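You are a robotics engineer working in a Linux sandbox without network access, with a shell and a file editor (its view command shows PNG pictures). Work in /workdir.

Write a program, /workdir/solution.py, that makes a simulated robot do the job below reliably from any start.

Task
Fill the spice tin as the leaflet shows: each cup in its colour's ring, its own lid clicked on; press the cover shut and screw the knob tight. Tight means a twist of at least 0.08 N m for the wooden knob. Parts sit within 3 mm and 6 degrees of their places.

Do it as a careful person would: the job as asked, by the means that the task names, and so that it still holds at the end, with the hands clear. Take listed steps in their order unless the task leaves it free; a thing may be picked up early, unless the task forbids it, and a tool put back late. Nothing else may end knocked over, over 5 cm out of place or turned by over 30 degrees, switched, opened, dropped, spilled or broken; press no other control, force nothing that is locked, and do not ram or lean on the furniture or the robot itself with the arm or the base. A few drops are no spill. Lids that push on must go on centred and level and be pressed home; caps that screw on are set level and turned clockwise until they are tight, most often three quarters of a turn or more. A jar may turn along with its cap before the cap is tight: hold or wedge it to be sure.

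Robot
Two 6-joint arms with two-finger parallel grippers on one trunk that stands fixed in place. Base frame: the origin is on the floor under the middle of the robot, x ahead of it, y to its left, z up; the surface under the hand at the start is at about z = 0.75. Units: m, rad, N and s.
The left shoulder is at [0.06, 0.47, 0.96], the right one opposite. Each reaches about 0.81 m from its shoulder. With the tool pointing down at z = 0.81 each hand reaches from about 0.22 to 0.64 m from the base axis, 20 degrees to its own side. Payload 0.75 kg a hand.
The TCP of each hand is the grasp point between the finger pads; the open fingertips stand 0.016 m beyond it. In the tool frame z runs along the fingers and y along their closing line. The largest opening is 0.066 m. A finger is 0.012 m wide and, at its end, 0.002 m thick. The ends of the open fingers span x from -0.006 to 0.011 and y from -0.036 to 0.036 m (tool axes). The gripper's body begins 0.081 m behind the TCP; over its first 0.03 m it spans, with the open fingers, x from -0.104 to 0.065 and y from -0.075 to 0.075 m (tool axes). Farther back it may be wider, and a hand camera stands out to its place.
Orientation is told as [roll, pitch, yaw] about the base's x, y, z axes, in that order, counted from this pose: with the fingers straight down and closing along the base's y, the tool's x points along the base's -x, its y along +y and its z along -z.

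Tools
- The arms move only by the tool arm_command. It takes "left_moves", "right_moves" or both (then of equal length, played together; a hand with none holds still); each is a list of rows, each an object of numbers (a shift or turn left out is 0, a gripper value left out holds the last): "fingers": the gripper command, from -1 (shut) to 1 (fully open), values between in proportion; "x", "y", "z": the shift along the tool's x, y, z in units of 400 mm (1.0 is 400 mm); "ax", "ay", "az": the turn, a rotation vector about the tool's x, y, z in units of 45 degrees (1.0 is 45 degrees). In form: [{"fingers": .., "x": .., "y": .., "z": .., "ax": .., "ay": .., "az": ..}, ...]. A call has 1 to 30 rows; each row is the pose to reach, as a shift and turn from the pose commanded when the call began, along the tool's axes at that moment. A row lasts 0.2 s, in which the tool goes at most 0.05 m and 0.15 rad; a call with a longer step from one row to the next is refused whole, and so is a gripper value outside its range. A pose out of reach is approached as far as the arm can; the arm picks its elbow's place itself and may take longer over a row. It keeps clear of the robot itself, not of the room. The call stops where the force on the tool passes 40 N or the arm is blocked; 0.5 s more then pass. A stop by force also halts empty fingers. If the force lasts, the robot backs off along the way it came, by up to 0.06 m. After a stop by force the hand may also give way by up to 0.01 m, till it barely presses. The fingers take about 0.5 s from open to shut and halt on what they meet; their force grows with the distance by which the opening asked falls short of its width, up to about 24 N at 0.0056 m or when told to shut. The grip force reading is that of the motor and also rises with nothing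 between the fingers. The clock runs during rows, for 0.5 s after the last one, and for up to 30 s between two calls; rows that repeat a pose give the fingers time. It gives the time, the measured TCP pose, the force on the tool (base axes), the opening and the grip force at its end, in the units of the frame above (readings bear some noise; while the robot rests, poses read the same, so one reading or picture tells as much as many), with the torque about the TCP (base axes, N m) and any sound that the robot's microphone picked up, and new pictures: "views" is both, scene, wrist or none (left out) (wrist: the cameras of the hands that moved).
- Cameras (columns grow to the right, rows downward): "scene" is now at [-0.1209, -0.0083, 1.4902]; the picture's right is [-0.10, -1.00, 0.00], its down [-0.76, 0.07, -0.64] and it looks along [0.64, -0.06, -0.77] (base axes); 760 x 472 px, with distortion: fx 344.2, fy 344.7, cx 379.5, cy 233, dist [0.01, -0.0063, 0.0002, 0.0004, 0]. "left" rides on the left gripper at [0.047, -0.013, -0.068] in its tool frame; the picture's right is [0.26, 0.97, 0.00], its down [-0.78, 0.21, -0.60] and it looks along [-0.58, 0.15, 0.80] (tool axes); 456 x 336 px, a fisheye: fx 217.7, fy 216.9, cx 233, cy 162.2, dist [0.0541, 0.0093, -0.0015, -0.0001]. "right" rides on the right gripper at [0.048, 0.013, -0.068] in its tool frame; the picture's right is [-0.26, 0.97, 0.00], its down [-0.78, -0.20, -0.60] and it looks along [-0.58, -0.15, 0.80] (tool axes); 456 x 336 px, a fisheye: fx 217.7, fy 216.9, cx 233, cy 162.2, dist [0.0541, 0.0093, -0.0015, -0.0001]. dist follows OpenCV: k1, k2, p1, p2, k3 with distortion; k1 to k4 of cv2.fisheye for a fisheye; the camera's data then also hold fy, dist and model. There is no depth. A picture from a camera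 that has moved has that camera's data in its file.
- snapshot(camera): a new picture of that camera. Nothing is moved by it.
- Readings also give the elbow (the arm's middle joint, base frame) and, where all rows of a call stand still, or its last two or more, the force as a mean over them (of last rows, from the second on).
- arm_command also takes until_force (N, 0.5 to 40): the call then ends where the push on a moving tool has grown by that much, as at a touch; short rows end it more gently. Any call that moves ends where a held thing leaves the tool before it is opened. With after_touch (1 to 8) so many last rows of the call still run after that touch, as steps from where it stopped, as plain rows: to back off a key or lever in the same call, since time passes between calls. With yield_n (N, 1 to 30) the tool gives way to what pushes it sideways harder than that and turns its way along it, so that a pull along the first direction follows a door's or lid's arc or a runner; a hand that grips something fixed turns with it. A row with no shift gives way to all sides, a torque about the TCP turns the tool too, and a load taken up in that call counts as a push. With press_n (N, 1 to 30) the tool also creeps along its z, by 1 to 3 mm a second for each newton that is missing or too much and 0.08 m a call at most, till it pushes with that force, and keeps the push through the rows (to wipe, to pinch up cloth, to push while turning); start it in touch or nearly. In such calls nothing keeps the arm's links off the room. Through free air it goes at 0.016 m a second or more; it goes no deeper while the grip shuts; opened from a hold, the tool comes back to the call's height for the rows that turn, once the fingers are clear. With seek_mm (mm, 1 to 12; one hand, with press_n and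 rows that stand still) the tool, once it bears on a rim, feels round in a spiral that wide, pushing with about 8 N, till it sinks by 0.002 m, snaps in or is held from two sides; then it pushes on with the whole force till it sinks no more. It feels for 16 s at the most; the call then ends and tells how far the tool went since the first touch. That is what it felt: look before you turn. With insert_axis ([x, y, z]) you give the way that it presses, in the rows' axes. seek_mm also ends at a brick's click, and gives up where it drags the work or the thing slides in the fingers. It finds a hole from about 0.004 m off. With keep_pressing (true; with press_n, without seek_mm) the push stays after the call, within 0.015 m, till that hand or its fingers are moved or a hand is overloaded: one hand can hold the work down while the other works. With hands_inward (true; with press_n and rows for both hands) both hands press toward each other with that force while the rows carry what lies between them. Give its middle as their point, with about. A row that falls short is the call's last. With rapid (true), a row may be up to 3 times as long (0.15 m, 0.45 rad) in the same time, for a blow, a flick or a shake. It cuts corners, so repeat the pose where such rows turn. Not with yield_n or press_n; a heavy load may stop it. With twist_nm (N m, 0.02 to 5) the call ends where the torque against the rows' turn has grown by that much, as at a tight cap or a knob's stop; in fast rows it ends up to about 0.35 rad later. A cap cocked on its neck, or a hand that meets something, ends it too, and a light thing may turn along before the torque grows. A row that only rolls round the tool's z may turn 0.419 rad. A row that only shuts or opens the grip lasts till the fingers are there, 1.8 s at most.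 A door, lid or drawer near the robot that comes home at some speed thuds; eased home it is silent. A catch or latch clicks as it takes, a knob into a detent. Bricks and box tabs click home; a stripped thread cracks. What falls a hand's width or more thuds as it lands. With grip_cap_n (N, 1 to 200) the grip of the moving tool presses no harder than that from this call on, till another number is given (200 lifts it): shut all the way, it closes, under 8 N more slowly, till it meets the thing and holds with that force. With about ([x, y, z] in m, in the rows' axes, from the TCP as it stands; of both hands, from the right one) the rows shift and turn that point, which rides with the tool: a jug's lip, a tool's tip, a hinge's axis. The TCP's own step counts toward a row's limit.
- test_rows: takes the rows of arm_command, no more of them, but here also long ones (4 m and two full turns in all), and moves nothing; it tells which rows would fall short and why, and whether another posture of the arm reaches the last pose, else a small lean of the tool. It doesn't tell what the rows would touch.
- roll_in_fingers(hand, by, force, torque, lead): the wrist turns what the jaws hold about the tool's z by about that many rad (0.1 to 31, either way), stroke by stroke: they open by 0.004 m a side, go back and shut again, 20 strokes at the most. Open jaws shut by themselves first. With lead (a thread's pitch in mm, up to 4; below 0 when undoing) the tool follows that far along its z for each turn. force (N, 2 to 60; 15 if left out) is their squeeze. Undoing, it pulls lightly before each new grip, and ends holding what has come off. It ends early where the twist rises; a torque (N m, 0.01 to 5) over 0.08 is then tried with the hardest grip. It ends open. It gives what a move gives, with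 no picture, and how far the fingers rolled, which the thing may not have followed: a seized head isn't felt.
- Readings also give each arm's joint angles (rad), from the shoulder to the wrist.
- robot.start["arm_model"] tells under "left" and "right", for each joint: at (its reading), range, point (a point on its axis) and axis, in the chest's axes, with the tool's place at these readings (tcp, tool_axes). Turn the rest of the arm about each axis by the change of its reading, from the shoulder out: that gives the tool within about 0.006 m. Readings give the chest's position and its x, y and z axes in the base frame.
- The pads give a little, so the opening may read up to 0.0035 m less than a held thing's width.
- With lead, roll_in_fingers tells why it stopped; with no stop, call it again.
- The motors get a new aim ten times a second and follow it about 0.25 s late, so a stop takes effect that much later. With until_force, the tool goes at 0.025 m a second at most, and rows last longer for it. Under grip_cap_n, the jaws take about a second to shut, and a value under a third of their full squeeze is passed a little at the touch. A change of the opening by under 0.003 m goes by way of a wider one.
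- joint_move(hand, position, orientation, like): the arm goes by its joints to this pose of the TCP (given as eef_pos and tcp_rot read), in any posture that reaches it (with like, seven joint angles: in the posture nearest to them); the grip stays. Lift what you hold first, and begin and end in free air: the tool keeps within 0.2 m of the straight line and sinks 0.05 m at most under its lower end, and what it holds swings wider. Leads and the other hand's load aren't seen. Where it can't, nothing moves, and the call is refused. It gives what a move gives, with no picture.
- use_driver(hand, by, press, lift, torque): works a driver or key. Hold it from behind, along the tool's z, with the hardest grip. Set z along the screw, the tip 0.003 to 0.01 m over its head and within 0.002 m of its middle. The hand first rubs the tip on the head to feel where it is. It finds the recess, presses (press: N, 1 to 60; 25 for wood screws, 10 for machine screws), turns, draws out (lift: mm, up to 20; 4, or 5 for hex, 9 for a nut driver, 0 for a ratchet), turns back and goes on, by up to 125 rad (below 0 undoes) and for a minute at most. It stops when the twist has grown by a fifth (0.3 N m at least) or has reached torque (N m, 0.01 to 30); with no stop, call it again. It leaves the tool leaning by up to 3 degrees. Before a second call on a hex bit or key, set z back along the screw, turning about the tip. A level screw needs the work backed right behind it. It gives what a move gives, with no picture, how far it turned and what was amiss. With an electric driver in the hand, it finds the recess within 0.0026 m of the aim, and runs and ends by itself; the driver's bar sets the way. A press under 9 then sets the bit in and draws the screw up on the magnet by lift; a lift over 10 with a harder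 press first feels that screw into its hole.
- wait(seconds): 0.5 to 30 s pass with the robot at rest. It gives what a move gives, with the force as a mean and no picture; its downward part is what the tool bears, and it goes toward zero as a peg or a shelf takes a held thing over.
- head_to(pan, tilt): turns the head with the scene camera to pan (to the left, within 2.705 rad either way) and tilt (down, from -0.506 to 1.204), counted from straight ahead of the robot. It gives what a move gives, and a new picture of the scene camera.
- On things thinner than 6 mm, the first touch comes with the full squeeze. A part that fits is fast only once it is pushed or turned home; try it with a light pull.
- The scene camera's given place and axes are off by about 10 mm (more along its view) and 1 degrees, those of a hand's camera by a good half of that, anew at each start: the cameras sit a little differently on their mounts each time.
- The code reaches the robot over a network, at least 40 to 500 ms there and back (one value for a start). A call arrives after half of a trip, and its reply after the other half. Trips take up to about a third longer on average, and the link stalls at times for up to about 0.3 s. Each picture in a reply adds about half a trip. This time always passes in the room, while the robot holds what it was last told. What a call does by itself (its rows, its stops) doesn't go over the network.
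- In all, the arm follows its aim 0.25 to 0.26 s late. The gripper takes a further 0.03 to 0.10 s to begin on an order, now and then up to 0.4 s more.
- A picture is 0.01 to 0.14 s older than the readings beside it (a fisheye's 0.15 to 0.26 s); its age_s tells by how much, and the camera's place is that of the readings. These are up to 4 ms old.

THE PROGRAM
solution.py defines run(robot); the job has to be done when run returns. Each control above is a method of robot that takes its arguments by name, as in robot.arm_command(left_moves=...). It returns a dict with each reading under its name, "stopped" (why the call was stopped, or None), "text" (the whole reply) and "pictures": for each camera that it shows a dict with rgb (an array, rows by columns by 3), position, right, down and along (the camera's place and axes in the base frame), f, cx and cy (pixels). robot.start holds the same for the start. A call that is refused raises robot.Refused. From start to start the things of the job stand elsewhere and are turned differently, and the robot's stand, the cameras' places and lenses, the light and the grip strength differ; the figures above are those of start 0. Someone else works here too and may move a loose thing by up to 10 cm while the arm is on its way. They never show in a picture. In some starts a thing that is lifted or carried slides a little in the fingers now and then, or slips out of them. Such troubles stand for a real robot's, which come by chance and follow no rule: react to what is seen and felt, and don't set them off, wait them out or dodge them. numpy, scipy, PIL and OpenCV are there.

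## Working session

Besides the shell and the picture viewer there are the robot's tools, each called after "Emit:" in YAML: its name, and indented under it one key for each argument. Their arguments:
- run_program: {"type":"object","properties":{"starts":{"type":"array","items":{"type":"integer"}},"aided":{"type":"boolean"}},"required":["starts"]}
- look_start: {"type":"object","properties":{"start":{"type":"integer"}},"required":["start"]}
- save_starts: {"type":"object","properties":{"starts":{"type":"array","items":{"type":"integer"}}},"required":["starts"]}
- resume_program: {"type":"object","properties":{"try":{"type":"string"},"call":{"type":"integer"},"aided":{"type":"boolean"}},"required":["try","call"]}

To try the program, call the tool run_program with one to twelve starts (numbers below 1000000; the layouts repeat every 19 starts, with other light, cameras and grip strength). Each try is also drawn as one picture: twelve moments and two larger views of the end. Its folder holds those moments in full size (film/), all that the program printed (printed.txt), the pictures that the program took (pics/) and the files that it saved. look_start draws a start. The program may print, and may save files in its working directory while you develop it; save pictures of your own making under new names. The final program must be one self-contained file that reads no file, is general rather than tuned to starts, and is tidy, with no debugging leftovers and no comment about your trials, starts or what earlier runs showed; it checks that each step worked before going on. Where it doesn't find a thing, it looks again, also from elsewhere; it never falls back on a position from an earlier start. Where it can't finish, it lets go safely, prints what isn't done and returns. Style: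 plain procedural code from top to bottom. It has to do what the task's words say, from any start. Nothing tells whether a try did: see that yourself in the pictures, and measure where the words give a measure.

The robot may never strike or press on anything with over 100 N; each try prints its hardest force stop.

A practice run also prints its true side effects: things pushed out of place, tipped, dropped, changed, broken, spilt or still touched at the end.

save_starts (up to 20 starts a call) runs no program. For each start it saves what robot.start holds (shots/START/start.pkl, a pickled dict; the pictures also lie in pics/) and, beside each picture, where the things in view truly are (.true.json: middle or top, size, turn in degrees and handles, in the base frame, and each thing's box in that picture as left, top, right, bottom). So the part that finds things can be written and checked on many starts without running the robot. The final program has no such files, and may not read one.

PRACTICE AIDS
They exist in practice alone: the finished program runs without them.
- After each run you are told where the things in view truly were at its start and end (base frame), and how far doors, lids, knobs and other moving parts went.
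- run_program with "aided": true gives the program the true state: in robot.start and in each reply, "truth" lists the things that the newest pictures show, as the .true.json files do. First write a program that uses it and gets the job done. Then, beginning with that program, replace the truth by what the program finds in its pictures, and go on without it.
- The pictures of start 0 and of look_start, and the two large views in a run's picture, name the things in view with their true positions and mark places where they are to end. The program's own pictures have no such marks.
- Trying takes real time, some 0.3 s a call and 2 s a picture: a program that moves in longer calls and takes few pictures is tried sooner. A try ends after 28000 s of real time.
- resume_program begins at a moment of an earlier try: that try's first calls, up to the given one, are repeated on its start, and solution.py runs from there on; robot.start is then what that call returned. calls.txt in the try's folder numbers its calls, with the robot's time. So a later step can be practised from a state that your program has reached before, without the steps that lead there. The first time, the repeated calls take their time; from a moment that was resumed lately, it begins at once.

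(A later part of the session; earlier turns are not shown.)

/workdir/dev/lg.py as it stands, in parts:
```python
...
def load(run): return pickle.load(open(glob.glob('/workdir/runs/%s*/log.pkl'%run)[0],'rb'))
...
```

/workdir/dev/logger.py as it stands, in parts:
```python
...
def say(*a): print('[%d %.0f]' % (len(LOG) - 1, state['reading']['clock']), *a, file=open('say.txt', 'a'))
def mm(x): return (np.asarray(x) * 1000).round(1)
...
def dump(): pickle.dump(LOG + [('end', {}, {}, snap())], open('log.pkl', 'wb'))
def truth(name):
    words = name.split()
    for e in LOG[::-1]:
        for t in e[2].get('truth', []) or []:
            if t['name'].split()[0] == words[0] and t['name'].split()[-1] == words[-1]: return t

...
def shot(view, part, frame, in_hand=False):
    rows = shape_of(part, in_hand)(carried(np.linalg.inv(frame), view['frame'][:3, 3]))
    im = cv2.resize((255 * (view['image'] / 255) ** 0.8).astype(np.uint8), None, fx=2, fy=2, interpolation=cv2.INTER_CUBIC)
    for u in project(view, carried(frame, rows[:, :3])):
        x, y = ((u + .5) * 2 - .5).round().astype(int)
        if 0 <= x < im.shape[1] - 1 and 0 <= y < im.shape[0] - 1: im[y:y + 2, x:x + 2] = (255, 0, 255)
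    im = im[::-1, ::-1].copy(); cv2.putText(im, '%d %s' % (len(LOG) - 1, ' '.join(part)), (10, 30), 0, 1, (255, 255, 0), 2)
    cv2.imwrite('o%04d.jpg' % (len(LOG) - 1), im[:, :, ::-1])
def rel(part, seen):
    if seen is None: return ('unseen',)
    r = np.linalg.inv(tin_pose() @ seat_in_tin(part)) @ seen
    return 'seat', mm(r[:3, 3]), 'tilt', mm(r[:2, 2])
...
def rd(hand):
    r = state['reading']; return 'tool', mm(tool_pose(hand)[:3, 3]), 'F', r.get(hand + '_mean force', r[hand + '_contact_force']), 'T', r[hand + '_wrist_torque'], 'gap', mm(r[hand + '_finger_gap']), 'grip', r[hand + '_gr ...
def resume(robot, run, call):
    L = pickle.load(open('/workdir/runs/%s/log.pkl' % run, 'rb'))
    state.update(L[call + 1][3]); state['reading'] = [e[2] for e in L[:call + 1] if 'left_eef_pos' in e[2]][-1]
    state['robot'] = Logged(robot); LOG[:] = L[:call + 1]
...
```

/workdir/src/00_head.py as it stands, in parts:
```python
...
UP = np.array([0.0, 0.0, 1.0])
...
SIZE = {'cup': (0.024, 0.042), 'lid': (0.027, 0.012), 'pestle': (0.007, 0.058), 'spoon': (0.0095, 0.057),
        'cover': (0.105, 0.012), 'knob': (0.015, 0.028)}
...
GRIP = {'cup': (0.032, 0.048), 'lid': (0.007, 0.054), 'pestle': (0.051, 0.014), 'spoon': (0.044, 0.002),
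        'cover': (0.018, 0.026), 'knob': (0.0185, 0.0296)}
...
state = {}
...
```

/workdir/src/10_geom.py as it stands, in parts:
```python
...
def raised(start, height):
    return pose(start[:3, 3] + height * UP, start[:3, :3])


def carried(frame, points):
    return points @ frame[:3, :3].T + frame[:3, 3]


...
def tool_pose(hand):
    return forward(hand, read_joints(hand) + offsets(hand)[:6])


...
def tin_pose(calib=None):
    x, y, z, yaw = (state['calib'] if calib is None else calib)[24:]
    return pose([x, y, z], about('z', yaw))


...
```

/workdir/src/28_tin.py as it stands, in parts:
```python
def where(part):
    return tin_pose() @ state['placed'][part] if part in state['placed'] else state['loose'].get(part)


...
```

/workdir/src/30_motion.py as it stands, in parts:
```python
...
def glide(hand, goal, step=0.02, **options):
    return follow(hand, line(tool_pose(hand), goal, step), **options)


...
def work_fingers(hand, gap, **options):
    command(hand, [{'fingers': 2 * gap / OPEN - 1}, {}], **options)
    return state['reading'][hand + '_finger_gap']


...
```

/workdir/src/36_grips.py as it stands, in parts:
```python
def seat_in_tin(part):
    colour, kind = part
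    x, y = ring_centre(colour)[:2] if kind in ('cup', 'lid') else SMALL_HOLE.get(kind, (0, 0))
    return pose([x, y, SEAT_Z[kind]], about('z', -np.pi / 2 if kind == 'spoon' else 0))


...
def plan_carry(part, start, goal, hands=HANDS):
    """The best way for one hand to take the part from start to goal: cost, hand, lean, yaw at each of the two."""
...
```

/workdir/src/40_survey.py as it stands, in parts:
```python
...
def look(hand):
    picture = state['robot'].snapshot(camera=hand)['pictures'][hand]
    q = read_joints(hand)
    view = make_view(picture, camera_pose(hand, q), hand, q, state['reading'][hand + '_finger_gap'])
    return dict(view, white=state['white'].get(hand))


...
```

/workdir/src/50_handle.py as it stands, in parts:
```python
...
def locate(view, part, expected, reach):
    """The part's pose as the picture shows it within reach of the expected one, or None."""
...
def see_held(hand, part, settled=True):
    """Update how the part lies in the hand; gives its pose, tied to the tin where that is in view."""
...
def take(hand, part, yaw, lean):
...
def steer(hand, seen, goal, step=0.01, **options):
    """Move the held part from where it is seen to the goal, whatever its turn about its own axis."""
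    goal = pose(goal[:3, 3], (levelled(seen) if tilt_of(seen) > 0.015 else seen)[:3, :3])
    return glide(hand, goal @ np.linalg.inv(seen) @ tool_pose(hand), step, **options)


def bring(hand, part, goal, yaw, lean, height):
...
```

```bash
cd /workdir; cat src/35_plan.py src/36_grips.py src/40_survey.py src/50_handle.py
```

```text
# ---------------------------------------------------------------- planning

def hand_points(gap):
    """Points on the fingers and on the gripper's body, in the tool frame."""
    fingers = finger_slices(gap, 24)
    fingers = np.concatenate([fingers, (fingers + np.roll(fingers, 1, 2)) / 2], 2).reshape(-1, 3)
    return np.vstack([fingers] + [grid(*reach, step=0.0125) + middle for middle, reach in HAND_BODY])


def clearance(points, things):
    """The least distance from these points to the tin, the leaflet, the platform and these things."""
    local = carried(np.linalg.inv(tin_pose()), points)
    gaps = [np.maximum(np.abs(np.hypot(*local[:, :2].T) - 0.1005) - 0.0015, local[:, 2] - RIM_Z).min(),
            leaflet_distance(local).min() - 0.003,
            np.maximum(points[:, 0] - PLATFORM_EDGE, points[:, 2] - PLATFORM_TOP).min() - 0.002]
    low = points[local[:, 2] < 0.1]
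    for (_, kind), frame in things.items() if len(low) else ():
        x, y, z = ((low - frame[:3, 3]) @ frame[:3, :3]).T
        gaps.append(np.maximum(np.hypot(x, y) - SIZE[kind][0], z - SIZE[kind][1]).min())
        if kind == 'cover':
            gaps.append(np.maximum(np.hypot(x, y) - 0.013, z - 0.032).min())
    return min(gaps)


def strain(hand, tool, reach=REACH):
    """0 for an easy posture, growing toward the arm's limits, and infinite beyond them."""
    stretch = np.linalg.norm(wrist_of(hand, tool))
    if not 0.2 < stretch < reach:
        return np.inf
    q = inverse(hand, tool)
    if abs(q[3]) > 1.35 or not 0.3 < q[4] < 2.05 or abs(q[5]) > 2.85:
        return np.inf
    return max(0, stretch - 0.57) * 12 + max(0, 0.7 - q[4]) + max(0, abs(q[5]) - 2.2) * 0.3 + abs(q[5]) * 0.02


def viewpoint(hand, target, yaw, distance):
    """A free pose from which the hand's camera sees the target between the fingers, looking about toward yaw."""
    mount, best = mount_pose(hand)[:3, 3], (np.inf, None)
    for turned in (0, -0.25, 0.25, -0.5, 0.5, -0.8, 0.8):
        for lean in (0, 0.15, 0.3, 0.45):
            for farther in (0, 0.04, 0.08):
                axes = tool_axes(yaw + turned, lean)
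                tool = pose(target - axes @ (mount + (distance + farther) * unit([0, 0, 0.035] - mount)), axes)
                cost = abs(turned) + 0.8 * lean + 5 * farther + strain(hand, tool)
                if cost < best[0] and tool[2, 3] > tin_pose()[2, 3] + 0.1 and \
                        clearance(carried(tool, hand_points(OPEN)), known_things()) > 0.025:
                    best = (cost, tool)
    return best[1]


def bearing_from(hand, place):
    return np.arctan2(*(place - SHOULDER[hand])[1::-1])


def travel(hand, goal, part=None, held=None, **options):
    """Go to a pose over the first arch that is free."""
    points, things = hand_points(OPEN)[::3], known_things(part)
    if part:
        points = np.vstack([points, corners_of(held, SIZE[part[1]][0], 0, SIZE[part[1]][1])])
    start, best = tool_pose(hand), (-np.inf, None)
    for bulge, draw_in in ((0.02, 0), (0.05, 0.05), (0.06, 0.12), (0.08, 0.2)):
        path = arch(hand, start, goal, held, bulge, draw_in)
        room = [clearance(carried(tool, points), things) for tool in path]
        best = max(best, (min(room), path), key=lambda option: option[0])
        if min(room) > min(0.02, room[0] - 0.002, room[-1] - 0.002):
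            break
    state['room'] = best[0]
    return follow(hand, path if min(room) >= best[0] else best[1], **options)


def park(hand):
    if np.linalg.norm(change_between(tool_pose(hand), park_pose(hand))) > 0.1:
        travel(hand, park_pose(hand), gap=OPEN)


def seat_in_tin(part):
    colour, kind = part
    x, y = ring_centre(colour)[:2] if kind in ('cup', 'lid') else SMALL_HOLE.get(kind, (0, 0))
    return pose([x, y, SEAT_Z[kind]], about('z', -np.pi / 2 if kind == 'spoon' else 0))


def grip_pose(kind, yaw, lean):
    """The tool's pose in the frame of the part that it holds."""
    axes = tool_axes(yaw, lean)
    return pose(GRIP[kind][0] * UP - axes @ PAD, axes)


def carry_height(frame):
    """How far a part at this pose must rise to pass over the tin."""
    return max(0.02, tin_pose()[2, 3] + RIM_Z + 0.012 - frame[2, 3])


def grip_costs(hand, part, frame, lean, yaws, gap, things):
    """How awkward and how cramped it is to hold the part at this pose from each of these yaws."""
    points, costs = hand_points(min(gap, OPEN)), []
    near = {other: at for other, at in things.items()
            if np.linalg.norm(at[:3, 3] - frame[:3, 3]) < 0.13 + SIZE[other[1]][0]}
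    for yaw in yaws:
        tool = frame @ grip_pose(part[1], yaw, lean)
        cost = max(strain(hand, tool), strain(hand, raised(tool, carry_height(frame))))
        if cost < np.inf:
            room = clearance(carried(tool, points), near)
            cost += np.interp(room, [-0.002, 0.002, 0.006, 0.015], [8, 1, 0.2, 0], np.inf)
        costs.append(cost)
    return np.array(costs)


def yaws_for(kind):
    return np.radians([-90, 90]) + np.pi / 2 if kind == 'spoon' else np.radians(np.arange(-180, 180, 7.5))


def plan_carry(part, start, goal, hands=HANDS):
    """The best way for one hand to take the part from start to goal: cost, hand, lean, yaw at each of the two."""
    kind, things, best = part[1], known_things(part), (np.inf, None, None, None, None)
    below = {other: at for other, at in things.items() if other[0] != part[0] or kind != 'lid'}
    yaws = yaws_for(kind)
    for hand in hands:
        for lean in (0, 0.1, 0.2, 0.3, 0.45, 0.6, 0.75):
            if 1.5 * lean < best[0]:
                taking = grip_costs(hand, part, start, lean, yaws, GRIP[kind][1] + 0.014, things)
                if taking.min() < best[0]:
                    leaving = grip_costs(hand, part, goal, lean, yaws, GRIP[kind][1] + 0.006, below)
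                    cost = 1.5 * lean + taking.min() + leaving.min()
                    if cost < best[0]:
                        best = (cost, hand, lean, yaws[taking.argmin()], yaws[leaving.argmin()])
    return best


# ---------------------------------------------------------------- looking round

def look(hand):
    picture = state['robot'].snapshot(camera=hand)['pictures'][hand]
    q = read_joints(hand)
    view = make_view(picture, camera_pose(hand, q), hand, q, state['reading'][hand + '_finger_gap'])
    return dict(view, white=state['white'].get(hand))


def look_at(hand, target, yaw, distance):
    tool = viewpoint(hand, target, yaw, distance)
    if tool is None:
        return None
    park(HANDS[1 - HANDS.index(hand)])
    travel(hand, tool, gap=OPEN)
    return look(hand)


def scene_view():
    picture = state['robot'].snapshot(camera='scene')['pictures']['scene']
    return make_view(picture, given_frame(picture))


def find_tin():
    """Find the tin in the scene camera's picture, turning the head if need be, and tie that camera to it."""
    for turn_head in (None, (0.0, 0.9), (0.3, 0.8), (-0.3, 0.8)):
        if turn_head:
            state['reading'] = state['robot'].head_to(pan=turn_head[0], tilt=turn_head[1])
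        view = scene_view()
        tin = search_rings(view, pose([0.45, 0, PLATE_HEIGHT]), 0.35, np.radians(np.arange(-12, 13, 4)))
        seen, _, share, _ = fit_outline(view, rings_outline, tin, np.diag([0.01, 0.01, 0.012, 0.018, 0.018, 0.04]) ** 2,
                                        lambda points, eye: behind_tin_wall(points, eye, tin), reaches=(2, 1.5, 1.5, 1))
        if share > 0.6:
            state['calib'][24:] = *tin[:3, 3], np.arctan2(seen[1, 0], seen[0, 0])
            state['scene'] = np.linalg.inv(seen) @ view['frame']
            return view
    raise Unfinished('the tin is not to be seen')


def tie_to_tin(view):
    view['frame'] = tin_pose() @ state['scene']
    view['white'] = mat_colour(view)
    return view


def calibrate(hand):
    """Look at the tin from three sides, and at the fingers; gives the pictures."""
    views = []
    for turned, distance in ((0, 0.26), (0.9, 0.24), (-0.9, 0.24), (0.4, 0.3), (-0.4, 0.3)):
        middle = tin_pose()[:3, 3]
        view = look_at(hand, middle, bearing_from(hand, middle) + turned, distance) if len(views) < 3 else None
        if view and (calibrate_on_fingers(view, not views) or views) and calibrate_on_tin(view, {}, len(views) < 2):
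            views.append(view)
    if len(views) < 2:
        raise Unfinished(f'the {hand} camera does not make out the tin and its own fingers')
    state['white'][hand] = np.median([mat_colour(view) for view in views], axis=0)
    return views


def look_over_table(hand):
    """Pictures of this hand's side of the table, and of the places that the tin and the platform hide."""
    side, views = 1 if hand == 'left' else -1, []
    for x, y, yaw in ((0.14, 0.03, -1.2), (0.1, 0.33, 0), (-0.1, 0.36, 0.3), (-0.1, 0.15, -0.6)):
        target = carried(tin_pose(), np.array([x, side * y, MAT_Z]))
        view = look_at(hand, target, side * yaw, 0.28)
        if view:
            calibrate_on_tin(view, {})
            views.append(view)
    return views


def begin(robot):
    joint_and_mount = [0.01, 0.01, 0.01, 0.035, 0.035, 0.04, 0.004, 0.004, 0.006, 0.01, 0.01, 0.01]
    state.update(robot=robot, reading=robot.start, calib=np.r_[np.zeros(24), 0.45, 0, PLATE_HEIGHT, 0],
                 spread=np.diag(2 * joint_and_mount + [0.012, 0.012, 0.0015, 0.02]) ** 2,
                 slack={hand: np.zeros(6) for hand in HANDS}, loose={}, placed={}, white={})
    state['mount'] = {hand: np.linalg.inv(tool_pose(hand)) @ given_frame(robot.start['pictures'][hand]) for hand in HANDS}
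    for hand in HANDS:
        follow(hand, arch(hand, tool_pose(hand), park_pose(hand)), gap=OPEN)
    scene, views = find_tin(), []
    for hand in HANDS[::-1]:
        views += calibrate(hand) + look_over_table(hand)
    return scene, views


# ---------------------------------------------------------------- taking and leaving things

def spread_in(axes, place, angles):
    """A covariance of poses, given by its standard deviations along and about these axes."""
    both = np.kron(np.eye(2), axes)
    return both @ np.diag(np.r_[place, angles] ** 2) @ both.T


def locate(view, part, expected, reach):
    """The part's pose as the picture shows it within reach of the expected one, or None."""
    shape, hidden, like = shape_of(part), hidden_by(known_things(part)), likeness(view, part)
    tilts = [np.zeros(3)] + list(0.2 * spokes(6)) * (part[1] in ('cup', 'lid'))
    prior = spread_in(np.eye(3), [0.01, 0.01, 0.003], [0.1, 0.1, 0.1] if len(tilts) > 1 else [0.03, 0.03, 0.1])
    centre = search_outline(view, shape, [expected], grid(reach, reach, 0, step=0.002), hidden, 1.5, like)
    fits = []
    for tilt in tilts:
        start = search_outline(view, shape, [nudge(levelled(centre), np.r_[0, 0, 0, tilt])],
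                               grid(0.009, 0.009, 0, step=0.0015), hidden, 1.2, like)
        fits.append(fit_outline(view, shape, levelled(centre), prior, hidden, start))
    seen, _, share, count = max(fits, key=lambda fit: fit[2])
    state['fit'] = (share, count, seen)
    return seen if share > 0.5 and count > 15 else None


def see_in_hand(view, part, held, settled):
    """The held part's pose as the picture shows it, or None. Once settled it counts as slid only if that fits far better."""
    tool = view['frame'] @ np.linalg.inv(mount_pose(view['hand']))
    shape, expected = shape_of(part, in_hand=True), tool @ held
    hidden = hidden_by({other: at for other, at in known_things(part).items() if other[0] != part[0]})
    prior = spread_in(tool[:3, :3], [0.004, 0.002, 0.004], [0.03, 0.1, 0.05])
    start = search_outline(view, shape, [expected], grid(0.006, 0.002, 0.006, step=0.001) @ tool[:3, :3].T, hidden, 1.0)
    seen, _, share, count = fit_outline(view, shape, expected, prior, hidden, start)
    stayed = fit_outline(view, shape, expected, np.diag([0.0001] * 3 + [0.002] * 3) ** 2, hidden, reaches=(1.5,))[2]
    state['fit'] = (share, count, seen, stayed)
    if settled and stayed > max(0.35, share - 0.25):
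        return expected
    return seen if share > 0.5 and count > 15 else None


def see_held(hand, part, settled=True):
    """Update how the part lies in the hand; gives its pose, tied to the tin where that is in view."""
    view = look(hand)
    seen = see_in_hand(view, part, state['held'], settled)
    if seen is None:
        return None
    in_camera = np.linalg.inv(view['frame']) @ seen
    calibrate_on_tin(view, {**known_things(part), part: seen})
    state['held'] = mount_pose(hand) @ in_camera
    return view['frame'] @ in_camera


def take(hand, part, yaw, lean):
    kind = part[1]
    grip, gap = grip_pose(kind, yaw, lean), min(OPEN, GRIP[kind][1] + 0.014)
    park(HANDS[1 - HANDS.index(hand)])
    travel(hand, raised(where(part) @ grip, 0.05), gap=OPEN)
    view = look(hand)
    seen = locate(view, part, where(part), 0.02)
    if seen is None:
        return False
    state['loose'][part] = seen
    glide(hand, seen @ pose([0, 0, 0.02]) @ grip, gap=gap)
    glide(hand, seen @ grip, 0.01)
    settle(hand, seen @ grip, within=0.001)
    state['held'] = np.linalg.inv(tool_pose(hand)) @ seen
    work_fingers(hand, 0)
    glide(hand, raised(tool_pose(hand), carry_height(seen)))
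    del state['loose'][part]
    return see_held(hand, part, settled=False) is not None


def steer(hand, seen, goal, step=0.01, **options):
    """Move the held part from where it is seen to the goal, whatever its turn about its own axis."""
    goal = pose(goal[:3, 3], (levelled(seen) if tilt_of(seen) > 0.015 else seen)[:3, :3])
    return glide(hand, goal @ np.linalg.inv(seen) @ tool_pose(hand), step, **options)


def bring(hand, part, goal, yaw, lean, height):
    nominal = goal @ grip_pose(part[1], yaw, lean)
    frame = pose(goal[:3, 3], levelled(nominal @ state['held'])[:3, :3])
    travel(hand, raised(frame, carry_height(goal)) @ np.linalg.inv(state['held']), part, state['held'])
    seen = see_held(hand, part)
    for _ in range(4):
        steer(hand, seen, raised(goal, height))
        seen = see_held(hand, part)
        if np.linalg.norm((seen - goal)[:2, 3]) < 0.0004 and tilt_of(seen) < 0.02:
            break
    return seen
```

```bash
cd /workdir; cat dev/logger.py dev/build.sh dev/e9.py dev/e10.py dev/core.py dev/lg.py dev/os.py
```

```text
# ---- development only
import pickle, copy, zlib
np.set_printoptions(precision=4, suppress=True, linewidth=170)
LOG = []
def say(*a): print('[%d %.0f]' % (len(LOG) - 1, state['reading']['clock']), *a, file=open('say.txt', 'a'))
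def mm(x): return (np.asarray(x) * 1000).round(1)
def snap(): return copy.deepcopy({k: v for k, v in state.items() if k not in ('robot', 'reading')})
class Logged:
    def __init__(self, robot): self.r = robot; self.start = robot.start; self.Refused = robot.Refused; LOG.append(('start', {}, robot.start, None))
    def __getattr__(self, name):
        def call(**kw):
            before = snap()
            reply = getattr(self.r, name)(**kw)
            LOG.append((name, kw, reply, before))
            extra = [l for l in reply['text'].split('\n') if l and not l.startswith(('clock', 'left_', 'right_', 'chest', 'head pan', 'left joints', 'right joints', 'truth'))]
            if name != 'snapshot' and (extra or reply.get('stopped')): say('   !', name, reply.get('stopped'), ' | '.join(extra)[:400])
            return reply
        return call
def dump(): pickle.dump(LOG + [('end', {}, {}, snap())], open('log.pkl', 'wb'))
def truth(name):
    words = name.split()
    for e in LOG[::-1]:
        for t in e[2].get('truth', []) or []:
            if t['name'].split()[0] == words[0] and t['name'].split()[-1] == words[-1]: return t

def traced(name, after):
    f = globals()[name]
    def g(*a, **k):
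        r = f(*a, **k); after(r, *a, **k); return r
    globals()[name] = g
traced('calibrate_on_tin', lambda r, v, *a, **k: say('  tin', v['hand'], r, '%.2f' % state['fit'][0], state['fit'][1], mm(state['fit'][2])))
traced('travel', lambda r, h, goal, *a, **k: say(' travel', h, goal[:3, 3].round(3), 'room', mm(state['room']), 'err', mm(change_between(goal, tool_pose(h)))))
SHOTS = []
def shot(view, part, frame, in_hand=False):
    rows = shape_of(part, in_hand)(carried(np.linalg.inv(frame), view['frame'][:3, 3]))
    im = cv2.resize((255 * (view['image'] / 255) ** 0.8).astype(np.uint8), None, fx=2, fy=2, interpolation=cv2.INTER_CUBIC)
    for u in project(view, carried(frame, rows[:, :3])):
        x, y = ((u + .5) * 2 - .5).round().astype(int)
        if 0 <= x < im.shape[1] - 1 and 0 <= y < im.shape[0] - 1: im[y:y + 2, x:x + 2] = (255, 0, 255)
    im = im[::-1, ::-1].copy(); cv2.putText(im, '%d %s' % (len(LOG) - 1, ' '.join(part)), (10, 30), 0, 1, (255, 255, 0), 2)
    cv2.imwrite('o%04d.jpg' % (len(LOG) - 1), im[:, :, ::-1])
def rel(part, seen):
    if seen is None: return ('unseen',)
    r = np.linalg.inv(tin_pose() @ seat_in_tin(part)) @ seen
    return 'seat', mm(r[:3, 3]), 'tilt', mm(r[:2, 2])
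def _loc(r, view, part, expected, *a, **k):
    share, count, seen = state['fit']; shot(view, part, seen); t = truth(' '.join(part))
    say('  locate', part, r is not None, '%.2f' % share, count, 'moved', mm(seen[:3, 3] - expected[:3, 3]), 'tilt', mm(seen[:2, 2]),
        *(('vs truth', mm(carried(seen, SIZE[part[1]][1] / 2 * UP) - t['centre']), t.get('tilt')) if t else ()))
traced('locate', _loc)
def _inh(r, view, part, held, settled):
    share, count, seen, stayed = state['fit']; shot(view, part, seen, True)
    tool = view['frame'] @ np.linalg.inv(mount_pose(view['hand']))
    say('  in hand', r is not None, 'KEPT' if r is not None and r is not seen else 'NEW', '%.2f/%.2f' % (share, stayed), count, 'slid', mm(change_between(held, np.linalg.inv(tool) @ seen)), 'gap', mm(view['gap']))
traced('see_in_hand', _inh)
traced('see_held', lambda r, hand, part, **k: r is not None and say('  held', *rel(part, r)))
def rd(hand):
    r = state['reading']; return 'tool', mm(tool_pose(hand)[:3, 3]), 'F', r.get(hand + '_mean force', r[hand + '_contact_force']), 'T', r[hand + '_wrist_torque'], 'gap', mm(r[hand + '_finger_gap']), 'grip', r[hand + '_grasp_force']
def resume(robot, run, call):
    L = pickle.load(open('/workdir/runs/%s/log.pkl' % run, 'rb'))
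    state.update(L[call + 1][3]); state['reading'] = [e[2] for e in L[:call + 1] if 'left_eef_pos' in e[2]][-1]
    state['robot'] = Logged(robot); LOG[:] = L[:call + 1]
def from_truth():
    for p in PARTS:
        t = truth(' '.join(p))
        if t: state['loose'][p] = upright(p, np.r_[t['centre'][:2], 0.758])
#!/bin/bash
cd /workdir
if [ -z "$1" ]; then cat src/*.py > solution.py; else cat src/*.py dev/logger.py dev/$1.py > solution.py; fi
python -c "compile(open('/workdir/solution.py').read(),'s','exec')" && wc -l solution.py
def run(robot):
    try:
        resume(robot, '017_start1', 146); hand = 'right'
        say([e[2]['head pan, tilt'] for e in LOG if 'head pan, tilt' in e[2]][::20])
        part = ('yellow', 'lid'); goal = tin_pose() @ seat_in_tin(part)
        seen = see_held(hand, part)
        for off in ((0, 0), (0.0015, 0), (0, 0.0015), (-0.0015, 0), (0, -0.0015), (0, 0), (0, 0), (0,0)):
            g = nudge(goal, np.r_[off, 0, 0, 0, 0])
            steer(hand, seen, raised(g, 0.018)); seen = see_held(hand, part)
            steer(hand, seen, raised(g, 0.009)); seen = see_held(hand, part)
            say('DOWN', off, *rel(part, seen)); steer(hand, seen, raised(g, 0.0), 0.004); seen = see_held(hand, part); say('  =>', *rel(part, seen), *rd(hand))
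            glide(hand, tool_pose(hand), push=3); seen = see_held(hand, part); say('  => push', *rel(part, seen), *rd(hand))
            glide(hand, raised(tool_pose(hand), 0.03 - (seen - goal)[2, 3]), 0.01); seen = see_held(hand, part)
    finally:
        dump()
def run(robot):
    try:
        resume(robot, '012_start1', 32); hand = 'left'
        travel(hand, pose(tin_pose()[:3, 3] + [0, 0, 0.12], tool_axes(-0.9)), gap=OPEN)
        q = read_joints(hand); aim = q - band_and_sag(q)[1] + state['slack'][hand]; D = []
        def go(d, n=2):
            nonlocal aim
            command(hand, [row_between(forward(hand, aim), forward(hand, aim + d))] + [row_between(forward(hand, aim), forward(hand, aim + d))] * (n - 1))
            aim = aim + d; D.append((aim.copy(), read_joints(hand), state['reading']['left_joint angles']))
        for d, k in ((0.004, 10), (-0.004, 14), (0.008, 7), (-0.016, 4), (0.002, 16), (0, 3), (-0.03, 2), (0, 2), (0.03, 2), (0, 2)):
            for _ in range(k): go(d * np.array([1, 1, -1, 1, 1, 1]))
        pickle.dump(D, open('d.pkl', 'wb'))
    finally:
        dump()
import sys, glob, pickle, json; sys.path.insert(0,'/workdir/dev')
for _f in sorted(glob.glob('/workdir/src/*.py')): exec(compile(open(_f).read(),_f,'exec'))
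from view import sheet
np.set_printoptions(precision=4, suppress=True, linewidth=170)
def overlay(view, items, z=2, crop=None):
    im=cv2.resize(view['image'].astype(np.uint8),None,fx=z,fy=z,interpolation=cv2.INTER_CUBIC)
    for pts,col in items:
        for u in project(view,pts): 
            x,y=((u+.5)*z-.5).round().astype(int)
            if 0<=x<im.shape[1]-1 and 0<=y<im.shape[0]-1: im[y:y+2,x:x+2]=col
    if crop is not None:
        c=((project(view,np.array(crop[0],float))+.5)*z).astype(int); r=crop[1]
        im=cv2.copyMakeBorder(im,r,r,r,r,cv2.BORDER_CONSTANT); c=np.clip(c,0,np.array(im.shape[1::-1])-2*r); im=im[c[1]:c[1]+2*r,c[0]:c[0]+2*r]
    return im
exec(open('/workdir/dev/core.py').read())
def load(run): return pickle.load(open(glob.glob('/workdir/runs/%s*/log.pkl'%run)[0],'rb'))
def at(L,n):
    """restore the state before call n (a snapshot) and give its view"""
    import copy
    state.update(copy.deepcopy(L[n][3])); state['reading']=[e[2] for e in L[:n] if 'left_eef_pos' in e[2]][-1]
    h=L[n][1]['camera']
    if h=='scene': p=L[n][2]['pictures'][h]; return make_view(p,given_frame(p))
    q=read_joints(h); v=make_view(L[n][2]['pictures'][h],camera_pose(h,q),h,q,state['reading'][h+'_finger_gap']); v['white']=state['white'].get(h); return v
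def gam(v,g=.6): return dict(v,image=255*(v['image']/255)**g)
def mm(x): return (np.asarray(x)*1000).round(1)
import sys,glob,cv2; sys.path.insert(0,'/workdir/dev')
from view import sheet
d=glob.glob('/workdir/runs/%s*'%sys.argv[1])[0]
ims=[cv2.imread('%s/o%04d.jpg'%(d,int(n)))[:,:,::-1] for n in sys.argv[2:]]
sheet(ims,2 if len(ims)<5 else 3,0.75 if len(ims)<5 else 0.55)
```

View /workdir/start0/pics/000_scene.png

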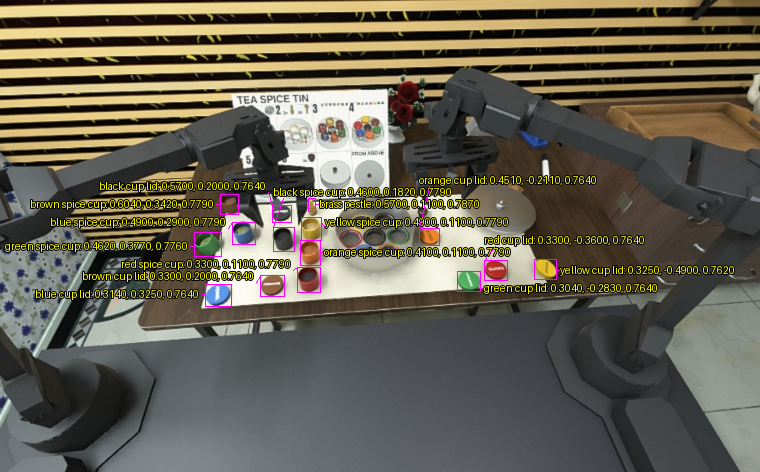

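```bash
cd /workdir; cat dev/e8.py; cat dev/pg.py; python - <<'E'
exec(open('/workdir/dev/lg.py').read())
lay=pickle.load(open('dev/lay.pkl','rb'))
for k in range(19):
    tin,loose=lay[k]
    print(k,tin[:3,3], {p[1]:(f[:3,3]-tin[:3,3]).round(3)[:2].tolist() for p,f in loose.items() if p[1] in('cover','knob')})
print({p:f[:3,3].round(3).tolist() for p,f in lay[1][1].items()})
E
cat runs/019_start1/printed.txt | head -20; ls runs/019_start1 | head -30
```

```text
def run(robot):
    robot = Logged(robot)
    state.update(robot=robot, reading=robot.start, calib=np.r_[np.zeros(24), 0.45, 0, PLATE_HEIGHT, 0],
                 slack={hand: np.zeros(6) for hand in HANDS}, loose={}, placed={}, white={})
    state['mount'] = {hand: np.linalg.inv(tool_pose(hand)) @ given_frame(robot.start['pictures'][hand]) for hand in HANDS}
    V = []
    try:
        follow('left', arch('left', tool_pose('left'), pose([0.33, 0.02, 1.03], tool_axes(-np.pi / 2, 0.9))), gap=OPEN)
        for yaw in (0, np.pi / 2, np.pi, -np.pi / 2 + 0.2):
            follow('right', arch('right', tool_pose('right'), pose([0.33, -0.2, 0.96], tool_axes(yaw))), gap=OPEN if yaw < 2 else 0.03)
            V.append((look('left'), scene_view(), tool_pose('right')))
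        pickle.dump(V, open('v.pkl', 'wb'))
    finally:
        dump()
exec(open('/workdir/dev/core.py').read())
import time
LAY=pickle.load(open('dev/lay.pkl','rb'))
for i in range(19):
    tin,loose=LAY[i]; state['calib']=np.r_[np.zeros(24),tin[:3,3],0]; state['loose']=dict(loose); state['placed']={}
    if i in (3,4,6,16): state['loose'][PARTS[-1]]=pose(tin[:3,3]+[.141,-.005,MAT_Z])
    if i in (5,12,15): state['loose'][PARTS[-1]]=pose(tin[:3,3]+[.213,-.155,-.03])
    t0=time.time(); out=[]
    for p in PARTS:
        c,h,l,y0,y1=plan_carry(p,state['loose'][p],tin@seat_in_tin(p))
        out.append('%s%s:%s'%(p[0][:3],p[1][0],'--' if h is None else '%s%.1f/%.2g'%(h[0].upper(),c,l)))
        state['placed'][p]=seat_in_tin(p); del state['loose'][p]
    print(i,tin[:2,3].round(2),'%.0fs'%(time.time()-t0),' '.join(out))
0 [ 0.45  -0.06   0.779] {'knob': [0.08, -0.143], 'cover': [0.089, -0.368]}
1 [ 0.35  -0.01   0.779] {'cover': [0.074, -0.332], 'knob': [0.158, -0.146]}
2 [ 0.45  -0.16   0.779] {'cover': [0.044, -0.362], 'knob': [0.149, -0.164]}
3 [ 0.45  -0.01   0.779] {'cover': [0.068, -0.392], 'knob': [-0.196, 0.394]}
4 [ 0.4   -0.01   0.779] {'cover': [0.068, -0.38], 'knob': [-0.193, 0.322]}
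5 [ 0.45  -0.06   0.779] {'cover': [0.071, -0.332], 'knob': [-0.196, 0.403]}
6 [ 0.45  -0.11   0.779] {'cover': [0.083, -0.368], 'knob': [-0.19, 0.517]}
7 [ 0.4   -0.01   0.779] {'knob': [0.086, -0.137], 'cover': [0.05, -0.311]}
8 [ 0.4   -0.06   0.779] {'cover': [0.059, -0.419], 'knob': [0.143, -0.062]}
9 [ 0.4   -0.06   0.779] {'knob': [0.143, 0.073], 'cover': [0.125, -0.371]}
10 [ 0.45  -0.16   0.779] {'cover': [0.107, -0.359], 'knob': [0.149, 0.031]}
11 [0.4   0.04  0.779] {'cover': [0.104, -0.32], 'knob': [0.14, 0.079]}
12 [ 0.35  -0.11   0.779] {'cover': [0.071, -0.404], 'knob': [0.26, 0.388]}
13 [ 0.4   -0.01   0.779] {'cover': [0.149, -0.302], 'knob': [0.077, -0.146]}
14 [ 0.35  -0.01   0.779] {'cover': [0.05, -0.332], 'knob': [0.05, -0.134]}
15 [ 0.5   -0.11   0.779] {'cover': [0.107, -0.35], 'knob': [-0.238, -0.371]}
16 [ 0.35  -0.01   0.779] {'cover': [0.038, -0.329], 'knob': [0.278, -0.077]}
17 [0.45  0.04  0.779] {'cover': [0.176, -0.263], 'knob': [0.137, -0.062]}
18 [ 0.4   -0.16   0.779] {'knob': [0.101, -0.167], 'cover': [0.092, -0.341]}
{('brass', 'spoon'): [0.47, 0.34, 0.758], ('brass', 'pestle'): [0.47, 0.16, 0.758], ('black', 'cup'): [0.39, 0.25, 0.758], ('yellow', 'cup'): [0.39, 0.16, 0.758], ('brown', 'cup'): [0.435, 0.419, 0.756], ('red', 'cup'): [0.23, 0.16, 0.758], ('green', 'cup'): [0.31, 0.261, 0.758], ('blue', 'cup'): [0.39, 0.34, 0.758], ('orange', 'cup'): [0.307, 0.189, 0.758], ('black', 'lid'): [0.457, 0.222, 0.758], ('yellow', 'lid'): [0.23, -0.39, 0.758], ('brown', 'lid'): [0.23, 0.25, 0.758], ('red', 'lid'): [0.23, -0.31, 0.758], ('green', 'lid'): [0.23, -0.23, 0.758], ('blue', 'lid'): [0.288, 0.39, 0.758], ('orange', 'lid'): [0.23, -0.15, 0.758], ('steel', 'cover'): [0.424, -0.342, 0.758], ('wooden', 'knob'): [0.508, -0.156, 0.758]}
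calls.txt
film
film.png
log.pkl
o0147.jpg
o0149.jpg
o0151.jpg
o0153.jpg
o0155.jpg
o0157.jpg
o0159.jpg
o0161.jpg
o0163.jpg
o0165.jpg
o0167.jpg
o0169.jpg
o0171.jpg
o0173.jpg
o0175.jpg
o0177.jpg
o0179.jpg
o0181.jpg
o0183.jpg
o0185.jpg
o0187.jpg
o0189.jpg
o0191.jpg
o0193.jpg
o0195.jpg
o0197.jpg
```

```bash
cd /workdir; ls shots/1 shots/1/pics; cat shots/1/pics/*scene*.true.json | head -c 2500; echo; cat dev/view.py
```

```text
shots/1:
pics
start.pkl

shots/1/pics:
000_left.json
000_left.png
000_left.true.json
000_right.json
000_right.png
000_right.true.json
000_scene.json
000_scene.png
000_scene.true.json
{"time_s": 0.0, "things": [{"name": "green spice cup", "centre": [0.31, 0.261, 0.779], "size": [0.048, 0.048, 0.042], "yaw": -139.0, "tilt": 0, "foot_top_z": [0.758, 0.8], "box": [247, 191, 270, 214]}, {"name": "brown spice cup", "centre": [0.435, 0.419, 0.777], "size": [0.048, 0.048, 0.042], "yaw": 111.0, "tilt": 18, "foot_top_z": [0.747, 0.807], "box": [192, 159, 217, 182]}, {"name": "yellow spice cup", "centre": [0.39, 0.16, 0.779], "size": [0.048, 0.048, 0.042], "yaw": -90.0, "tilt": 0, "foot_top_z": [0.758, 0.8], "box": [286, 164, 307, 187]}, {"name": "red spice cup", "centre": [0.23, 0.16, 0.779], "size": [0.048, 0.048, 0.042], "yaw": -90.0, "tilt": 0, "foot_top_z": [0.758, 0.8], "box": [285, 214, 307, 235]}, {"name": "blue spice cup", "centre": [0.39, 0.34, 0.779], "size": [0.048, 0.048, 0.042], "yaw": -90.0, "tilt": 0, "foot_top_z": [0.758, 0.8], "box": [219, 169, 243, 192]}, {"name": "orange spice cup", "centre": [0.307, 0.189, 0.779], "size": [0.048, 0.048, 0.042], "yaw": -90.0, "tilt": 0, "foot_top_z": [0.758, 0.8], "box": [274, 190, 296, 213]}, {"name": "black spice cup", "centre": [0.39, 0.25, 0.779], "size": [0.048, 0.048, 0.042], "yaw": -90.0, "tilt": 0, "foot_top_z":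 [0.758, 0.8], "box": [253, 167, 275, 189]}, {"name": "brass spice spoon", "centre": [0.47, 0.34, 0.786], "size": [0.019, 0.007, 0.057], "yaw": -90.0, "tilt": 0, "foot_top_z": [0.758, 0.815], "box": [227, 150, 237, 160]}, {"name": "brass pestle", "centre": [0.47, 0.16, 0.787], "size": [0.014, 0.014, 0.058], "yaw": -90.0, "tilt": 0, "foot_top_z": [0.758, 0.816], "box": [292, 144, 300, 157]}, {"name": "green cup lid", "centre": [0.23, -0.23, 0.764], "size": [0.054, 0.054, 0.012], "yaw": -90.0, "tilt": 0, "foot_top_z": [0.758, 0.77], "box": [432, 206, 453, 221]}, {"name": "brown cup lid", "centre": [0.23, 0.25, 0.764], "size": [0.054, 0.054, 0.012], "yaw": -90.0, "tilt": 0, "foot_top_z": [0.758, 0.77], "box": [252, 221, 274, 238]}, {"name": "yellow cup lid", "centre": [0.23, -0.39, 0.764], "size": [0.054, 0.054, 0.012], "yaw": -90.0, "tilt": 0, "foot_top_z": [0.758, 0.77], "box": [489, 201, 510, 216]}, {"name": "red cup lid", "centre": [0.23, -0.31, 0.764], "size": [0.054, 0.054, 0.012], "yaw": -90.0, "tilt": 0, "foot_top_z": [0.758, 0.77], "box": [461, 203, 482, 219]}, {"name": "blue cup lid", "centre": [0.288, 0.39, 0.764], "size": [0.054, 0.054, 0.012], "yaw": 75.0, "tilt": 0, "foot_top_z": [0.758, 0.77], "box": [200, 207, 222, 227]}, {"name": "orange cup lid", "centre": [0.23, 
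import cv2, numpy as np
def sheet(ims, cols=2, z=2.0, out='pics/a.png', rot=False):
    ims=[cv2.rotate(i,cv2.ROTATE_180) if rot else i for i in ims]
    H=max(i.shape[0] for i in ims); W=max(i.shape[1] for i in ims)
    ims=[cv2.copyMakeBorder(i,0,H-i.shape[0],0,W-i.shape[1],cv2.BORDER_CONSTANT) for i in ims]
    while len(ims)%cols: ims.append(ims[0]*0)
    im=np.vstack([np.hstack(ims[i:i+cols]) for i in range(0,len(ims),cols)])
    if z!=1: im=cv2.resize(im,None,fx=z,fy=z,interpolation=cv2.INTER_CUBIC if z>1 else cv2.INTER_AREA)
    cv2.imwrite('/workdir/'+out,np.ascontiguousarray(im[:,:,::-1]))
```

```bash
cd /workdir; cat >> dev/logger.py <<'E'
def from_layout(k):
    tin, loose = pickle.load(open('/workdir/dev/lay.pkl', 'rb'))[k]
    state['loose'] = {p: f for p, f in loose.items() if p not in state['placed']}
def tr(part):
    t = truth(' '.join(part)); return ('truth', mm(np.array(t['centre']) - carried(tin_pose() @ seat_in_tin(part), SIZE[part[1]][1] / 2 * UP)), t.get('tilt'), t.get('yaw')) if t else ()
def film(hand, part, seen=None):
    v = look(hand); shot(v, part, seen if seen is not None else tool_pose(hand) @ state['held'], True)
E
cat > dev/e11.py <<'E'
def run(robot):
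    try:
        resume(robot, '012_start1', 32); from_layout(1)
        for part in (('brass', 'pestle'), ('brass', 'spoon')):
            goal = tin_pose() @ seat_in_tin(part)
            cost, hand, lean, y0, y1 = plan_carry(part, where(part), goal); say('PLAN', part, cost, hand, lean, y0, y1)
            say('TAKE', take(hand, part, y0, lean), *rd(hand))
            seen = bring(hand, part, goal, y1, lean, 0.016 + 0.006)
            say('AT', *rel(part, seen), *rd(hand), *tr(part))
            steer(hand, seen, raised(goal, 0.008), 0.004); seen = see_held(hand, part); say('  =>', *rel(part, seen), *rd(hand), *tr(part))
            steer(hand, seen, raised(goal, -0.002), 0.004); seen = see_held(hand, part); say('  =>', *rel(part, seen), *rd(hand), *tr(part))
            glide(hand, tool_pose(hand), push=3); seen = see_held(hand, part); say('  => push', *rel(part, seen), *rd(hand), *tr(part))
            work_fingers(hand, GRIP[part[1]][1] + 0.012)
            glide(hand, raised(tool_pose(hand), 0.05)); state['placed'][part] = seat_in_tin(part)
            say('LOC', *rel(part, locate(look(hand), part, goal, 0.004)), *tr(part))
    finally:
        dump()
E
dev/build.sh e11
```

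```text
1131 solution.py
```

Emit:
resume_program:
  try: "012_start1"
  call: 32
  aided: true

```text
start 1: the program ran to its end; ended at 127 s after 55 calls; force stops 0; side effects: none; picture: runs/020_start1/film.png
truly, at the start (base frame, m): green spice cup middle [0.31, 0.261, 0.779], turned -139.0 degrees; brown spice cup middle [0.435, 0.419, 0.777], turned 111.0 degrees; yellow spice cup middle [0.39, 0.16, 0.779], turned -90.0 degrees; red spice cup middle [0.23, 0.16, 0.779], turned -90.0 degrees; blue spice cup middle [0.39, 0.34, 0.779], turned -90.0 degrees; orange spice cup middle [0.307, 0.189, 0.779], turned -90.0 degrees; black spice cup middle [0.39, 0.25, 0.779], turned -90.0 degrees; brass spice spoon middle [0.47, 0.34, 0.786], turned -90.0 degrees; brass pestle middle [0.47, 0.16, 0.787], turned -90.0 degrees; green cup lid middle [0.23, -0.23, 0.764], turned -90.0 degrees; brown cup lid middle [0.23, 0.25, 0.764], turned -90.0 degrees; yellow cup lid middle [0.23, -0.39, 0.764], turned -90.0 degrees; red cup lid middle [0.23, -0.31, 0.764], turned -90.0 degrees; blue cup lid middle [0.288, 0.39, 0.764], turned 75.0 degrees; orange cup lid middle [0.23, -0.15, 0.764], turned -90.0 degrees; black cup lid middle [0.457, 0.222, 0.764], turned 8.0 degrees
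truly, at the end (base frame, m): green spice cup middle [0.31, 0.261, 0.779], turned -139.0 degrees; brown spice cup middle [0.435, 0.419, 0.777], turned 111.0 degrees; yellow spice cup middle [0.39, 0.16, 0.779], turned -90.0 degrees; red spice cup middle [0.23, 0.16, 0.779], turned -90.0 degrees; blue spice cup middle [0.39, 0.34, 0.779], turned -90.0 degrees; orange spice cup middle [0.307, 0.189, 0.779], turned -90.0 degrees; black spice cup middle [0.39, 0.25, 0.779], turned -90.0 degrees; brass spice spoon middle [0.308, -0.084, 0.79], turned -93.0 degrees; brass pestle middle [0.307, 0.064, 0.791], turned -99.0 degrees; green cup lid middle [0.23, -0.23, 0.764], turned -90.0 degrees; brown cup lid middle [0.23, 0.25, 0.764], turned -90.0 degrees; yellow cup lid middle [0.23, -0.39, 0.764], turned -90.0 degrees; red cup lid middle [0.23, -0.31, 0.764], turned -90.0 degrees; blue cup lid middle [0.288, 0.39, 0.764], turned 75.0 degrees; orange cup lid middle [0.23, -0.15, 0.764], turned -90.0 degrees; black cup lid middle [0.457, 0.222, 0.764], turned 8.0 degrees
```

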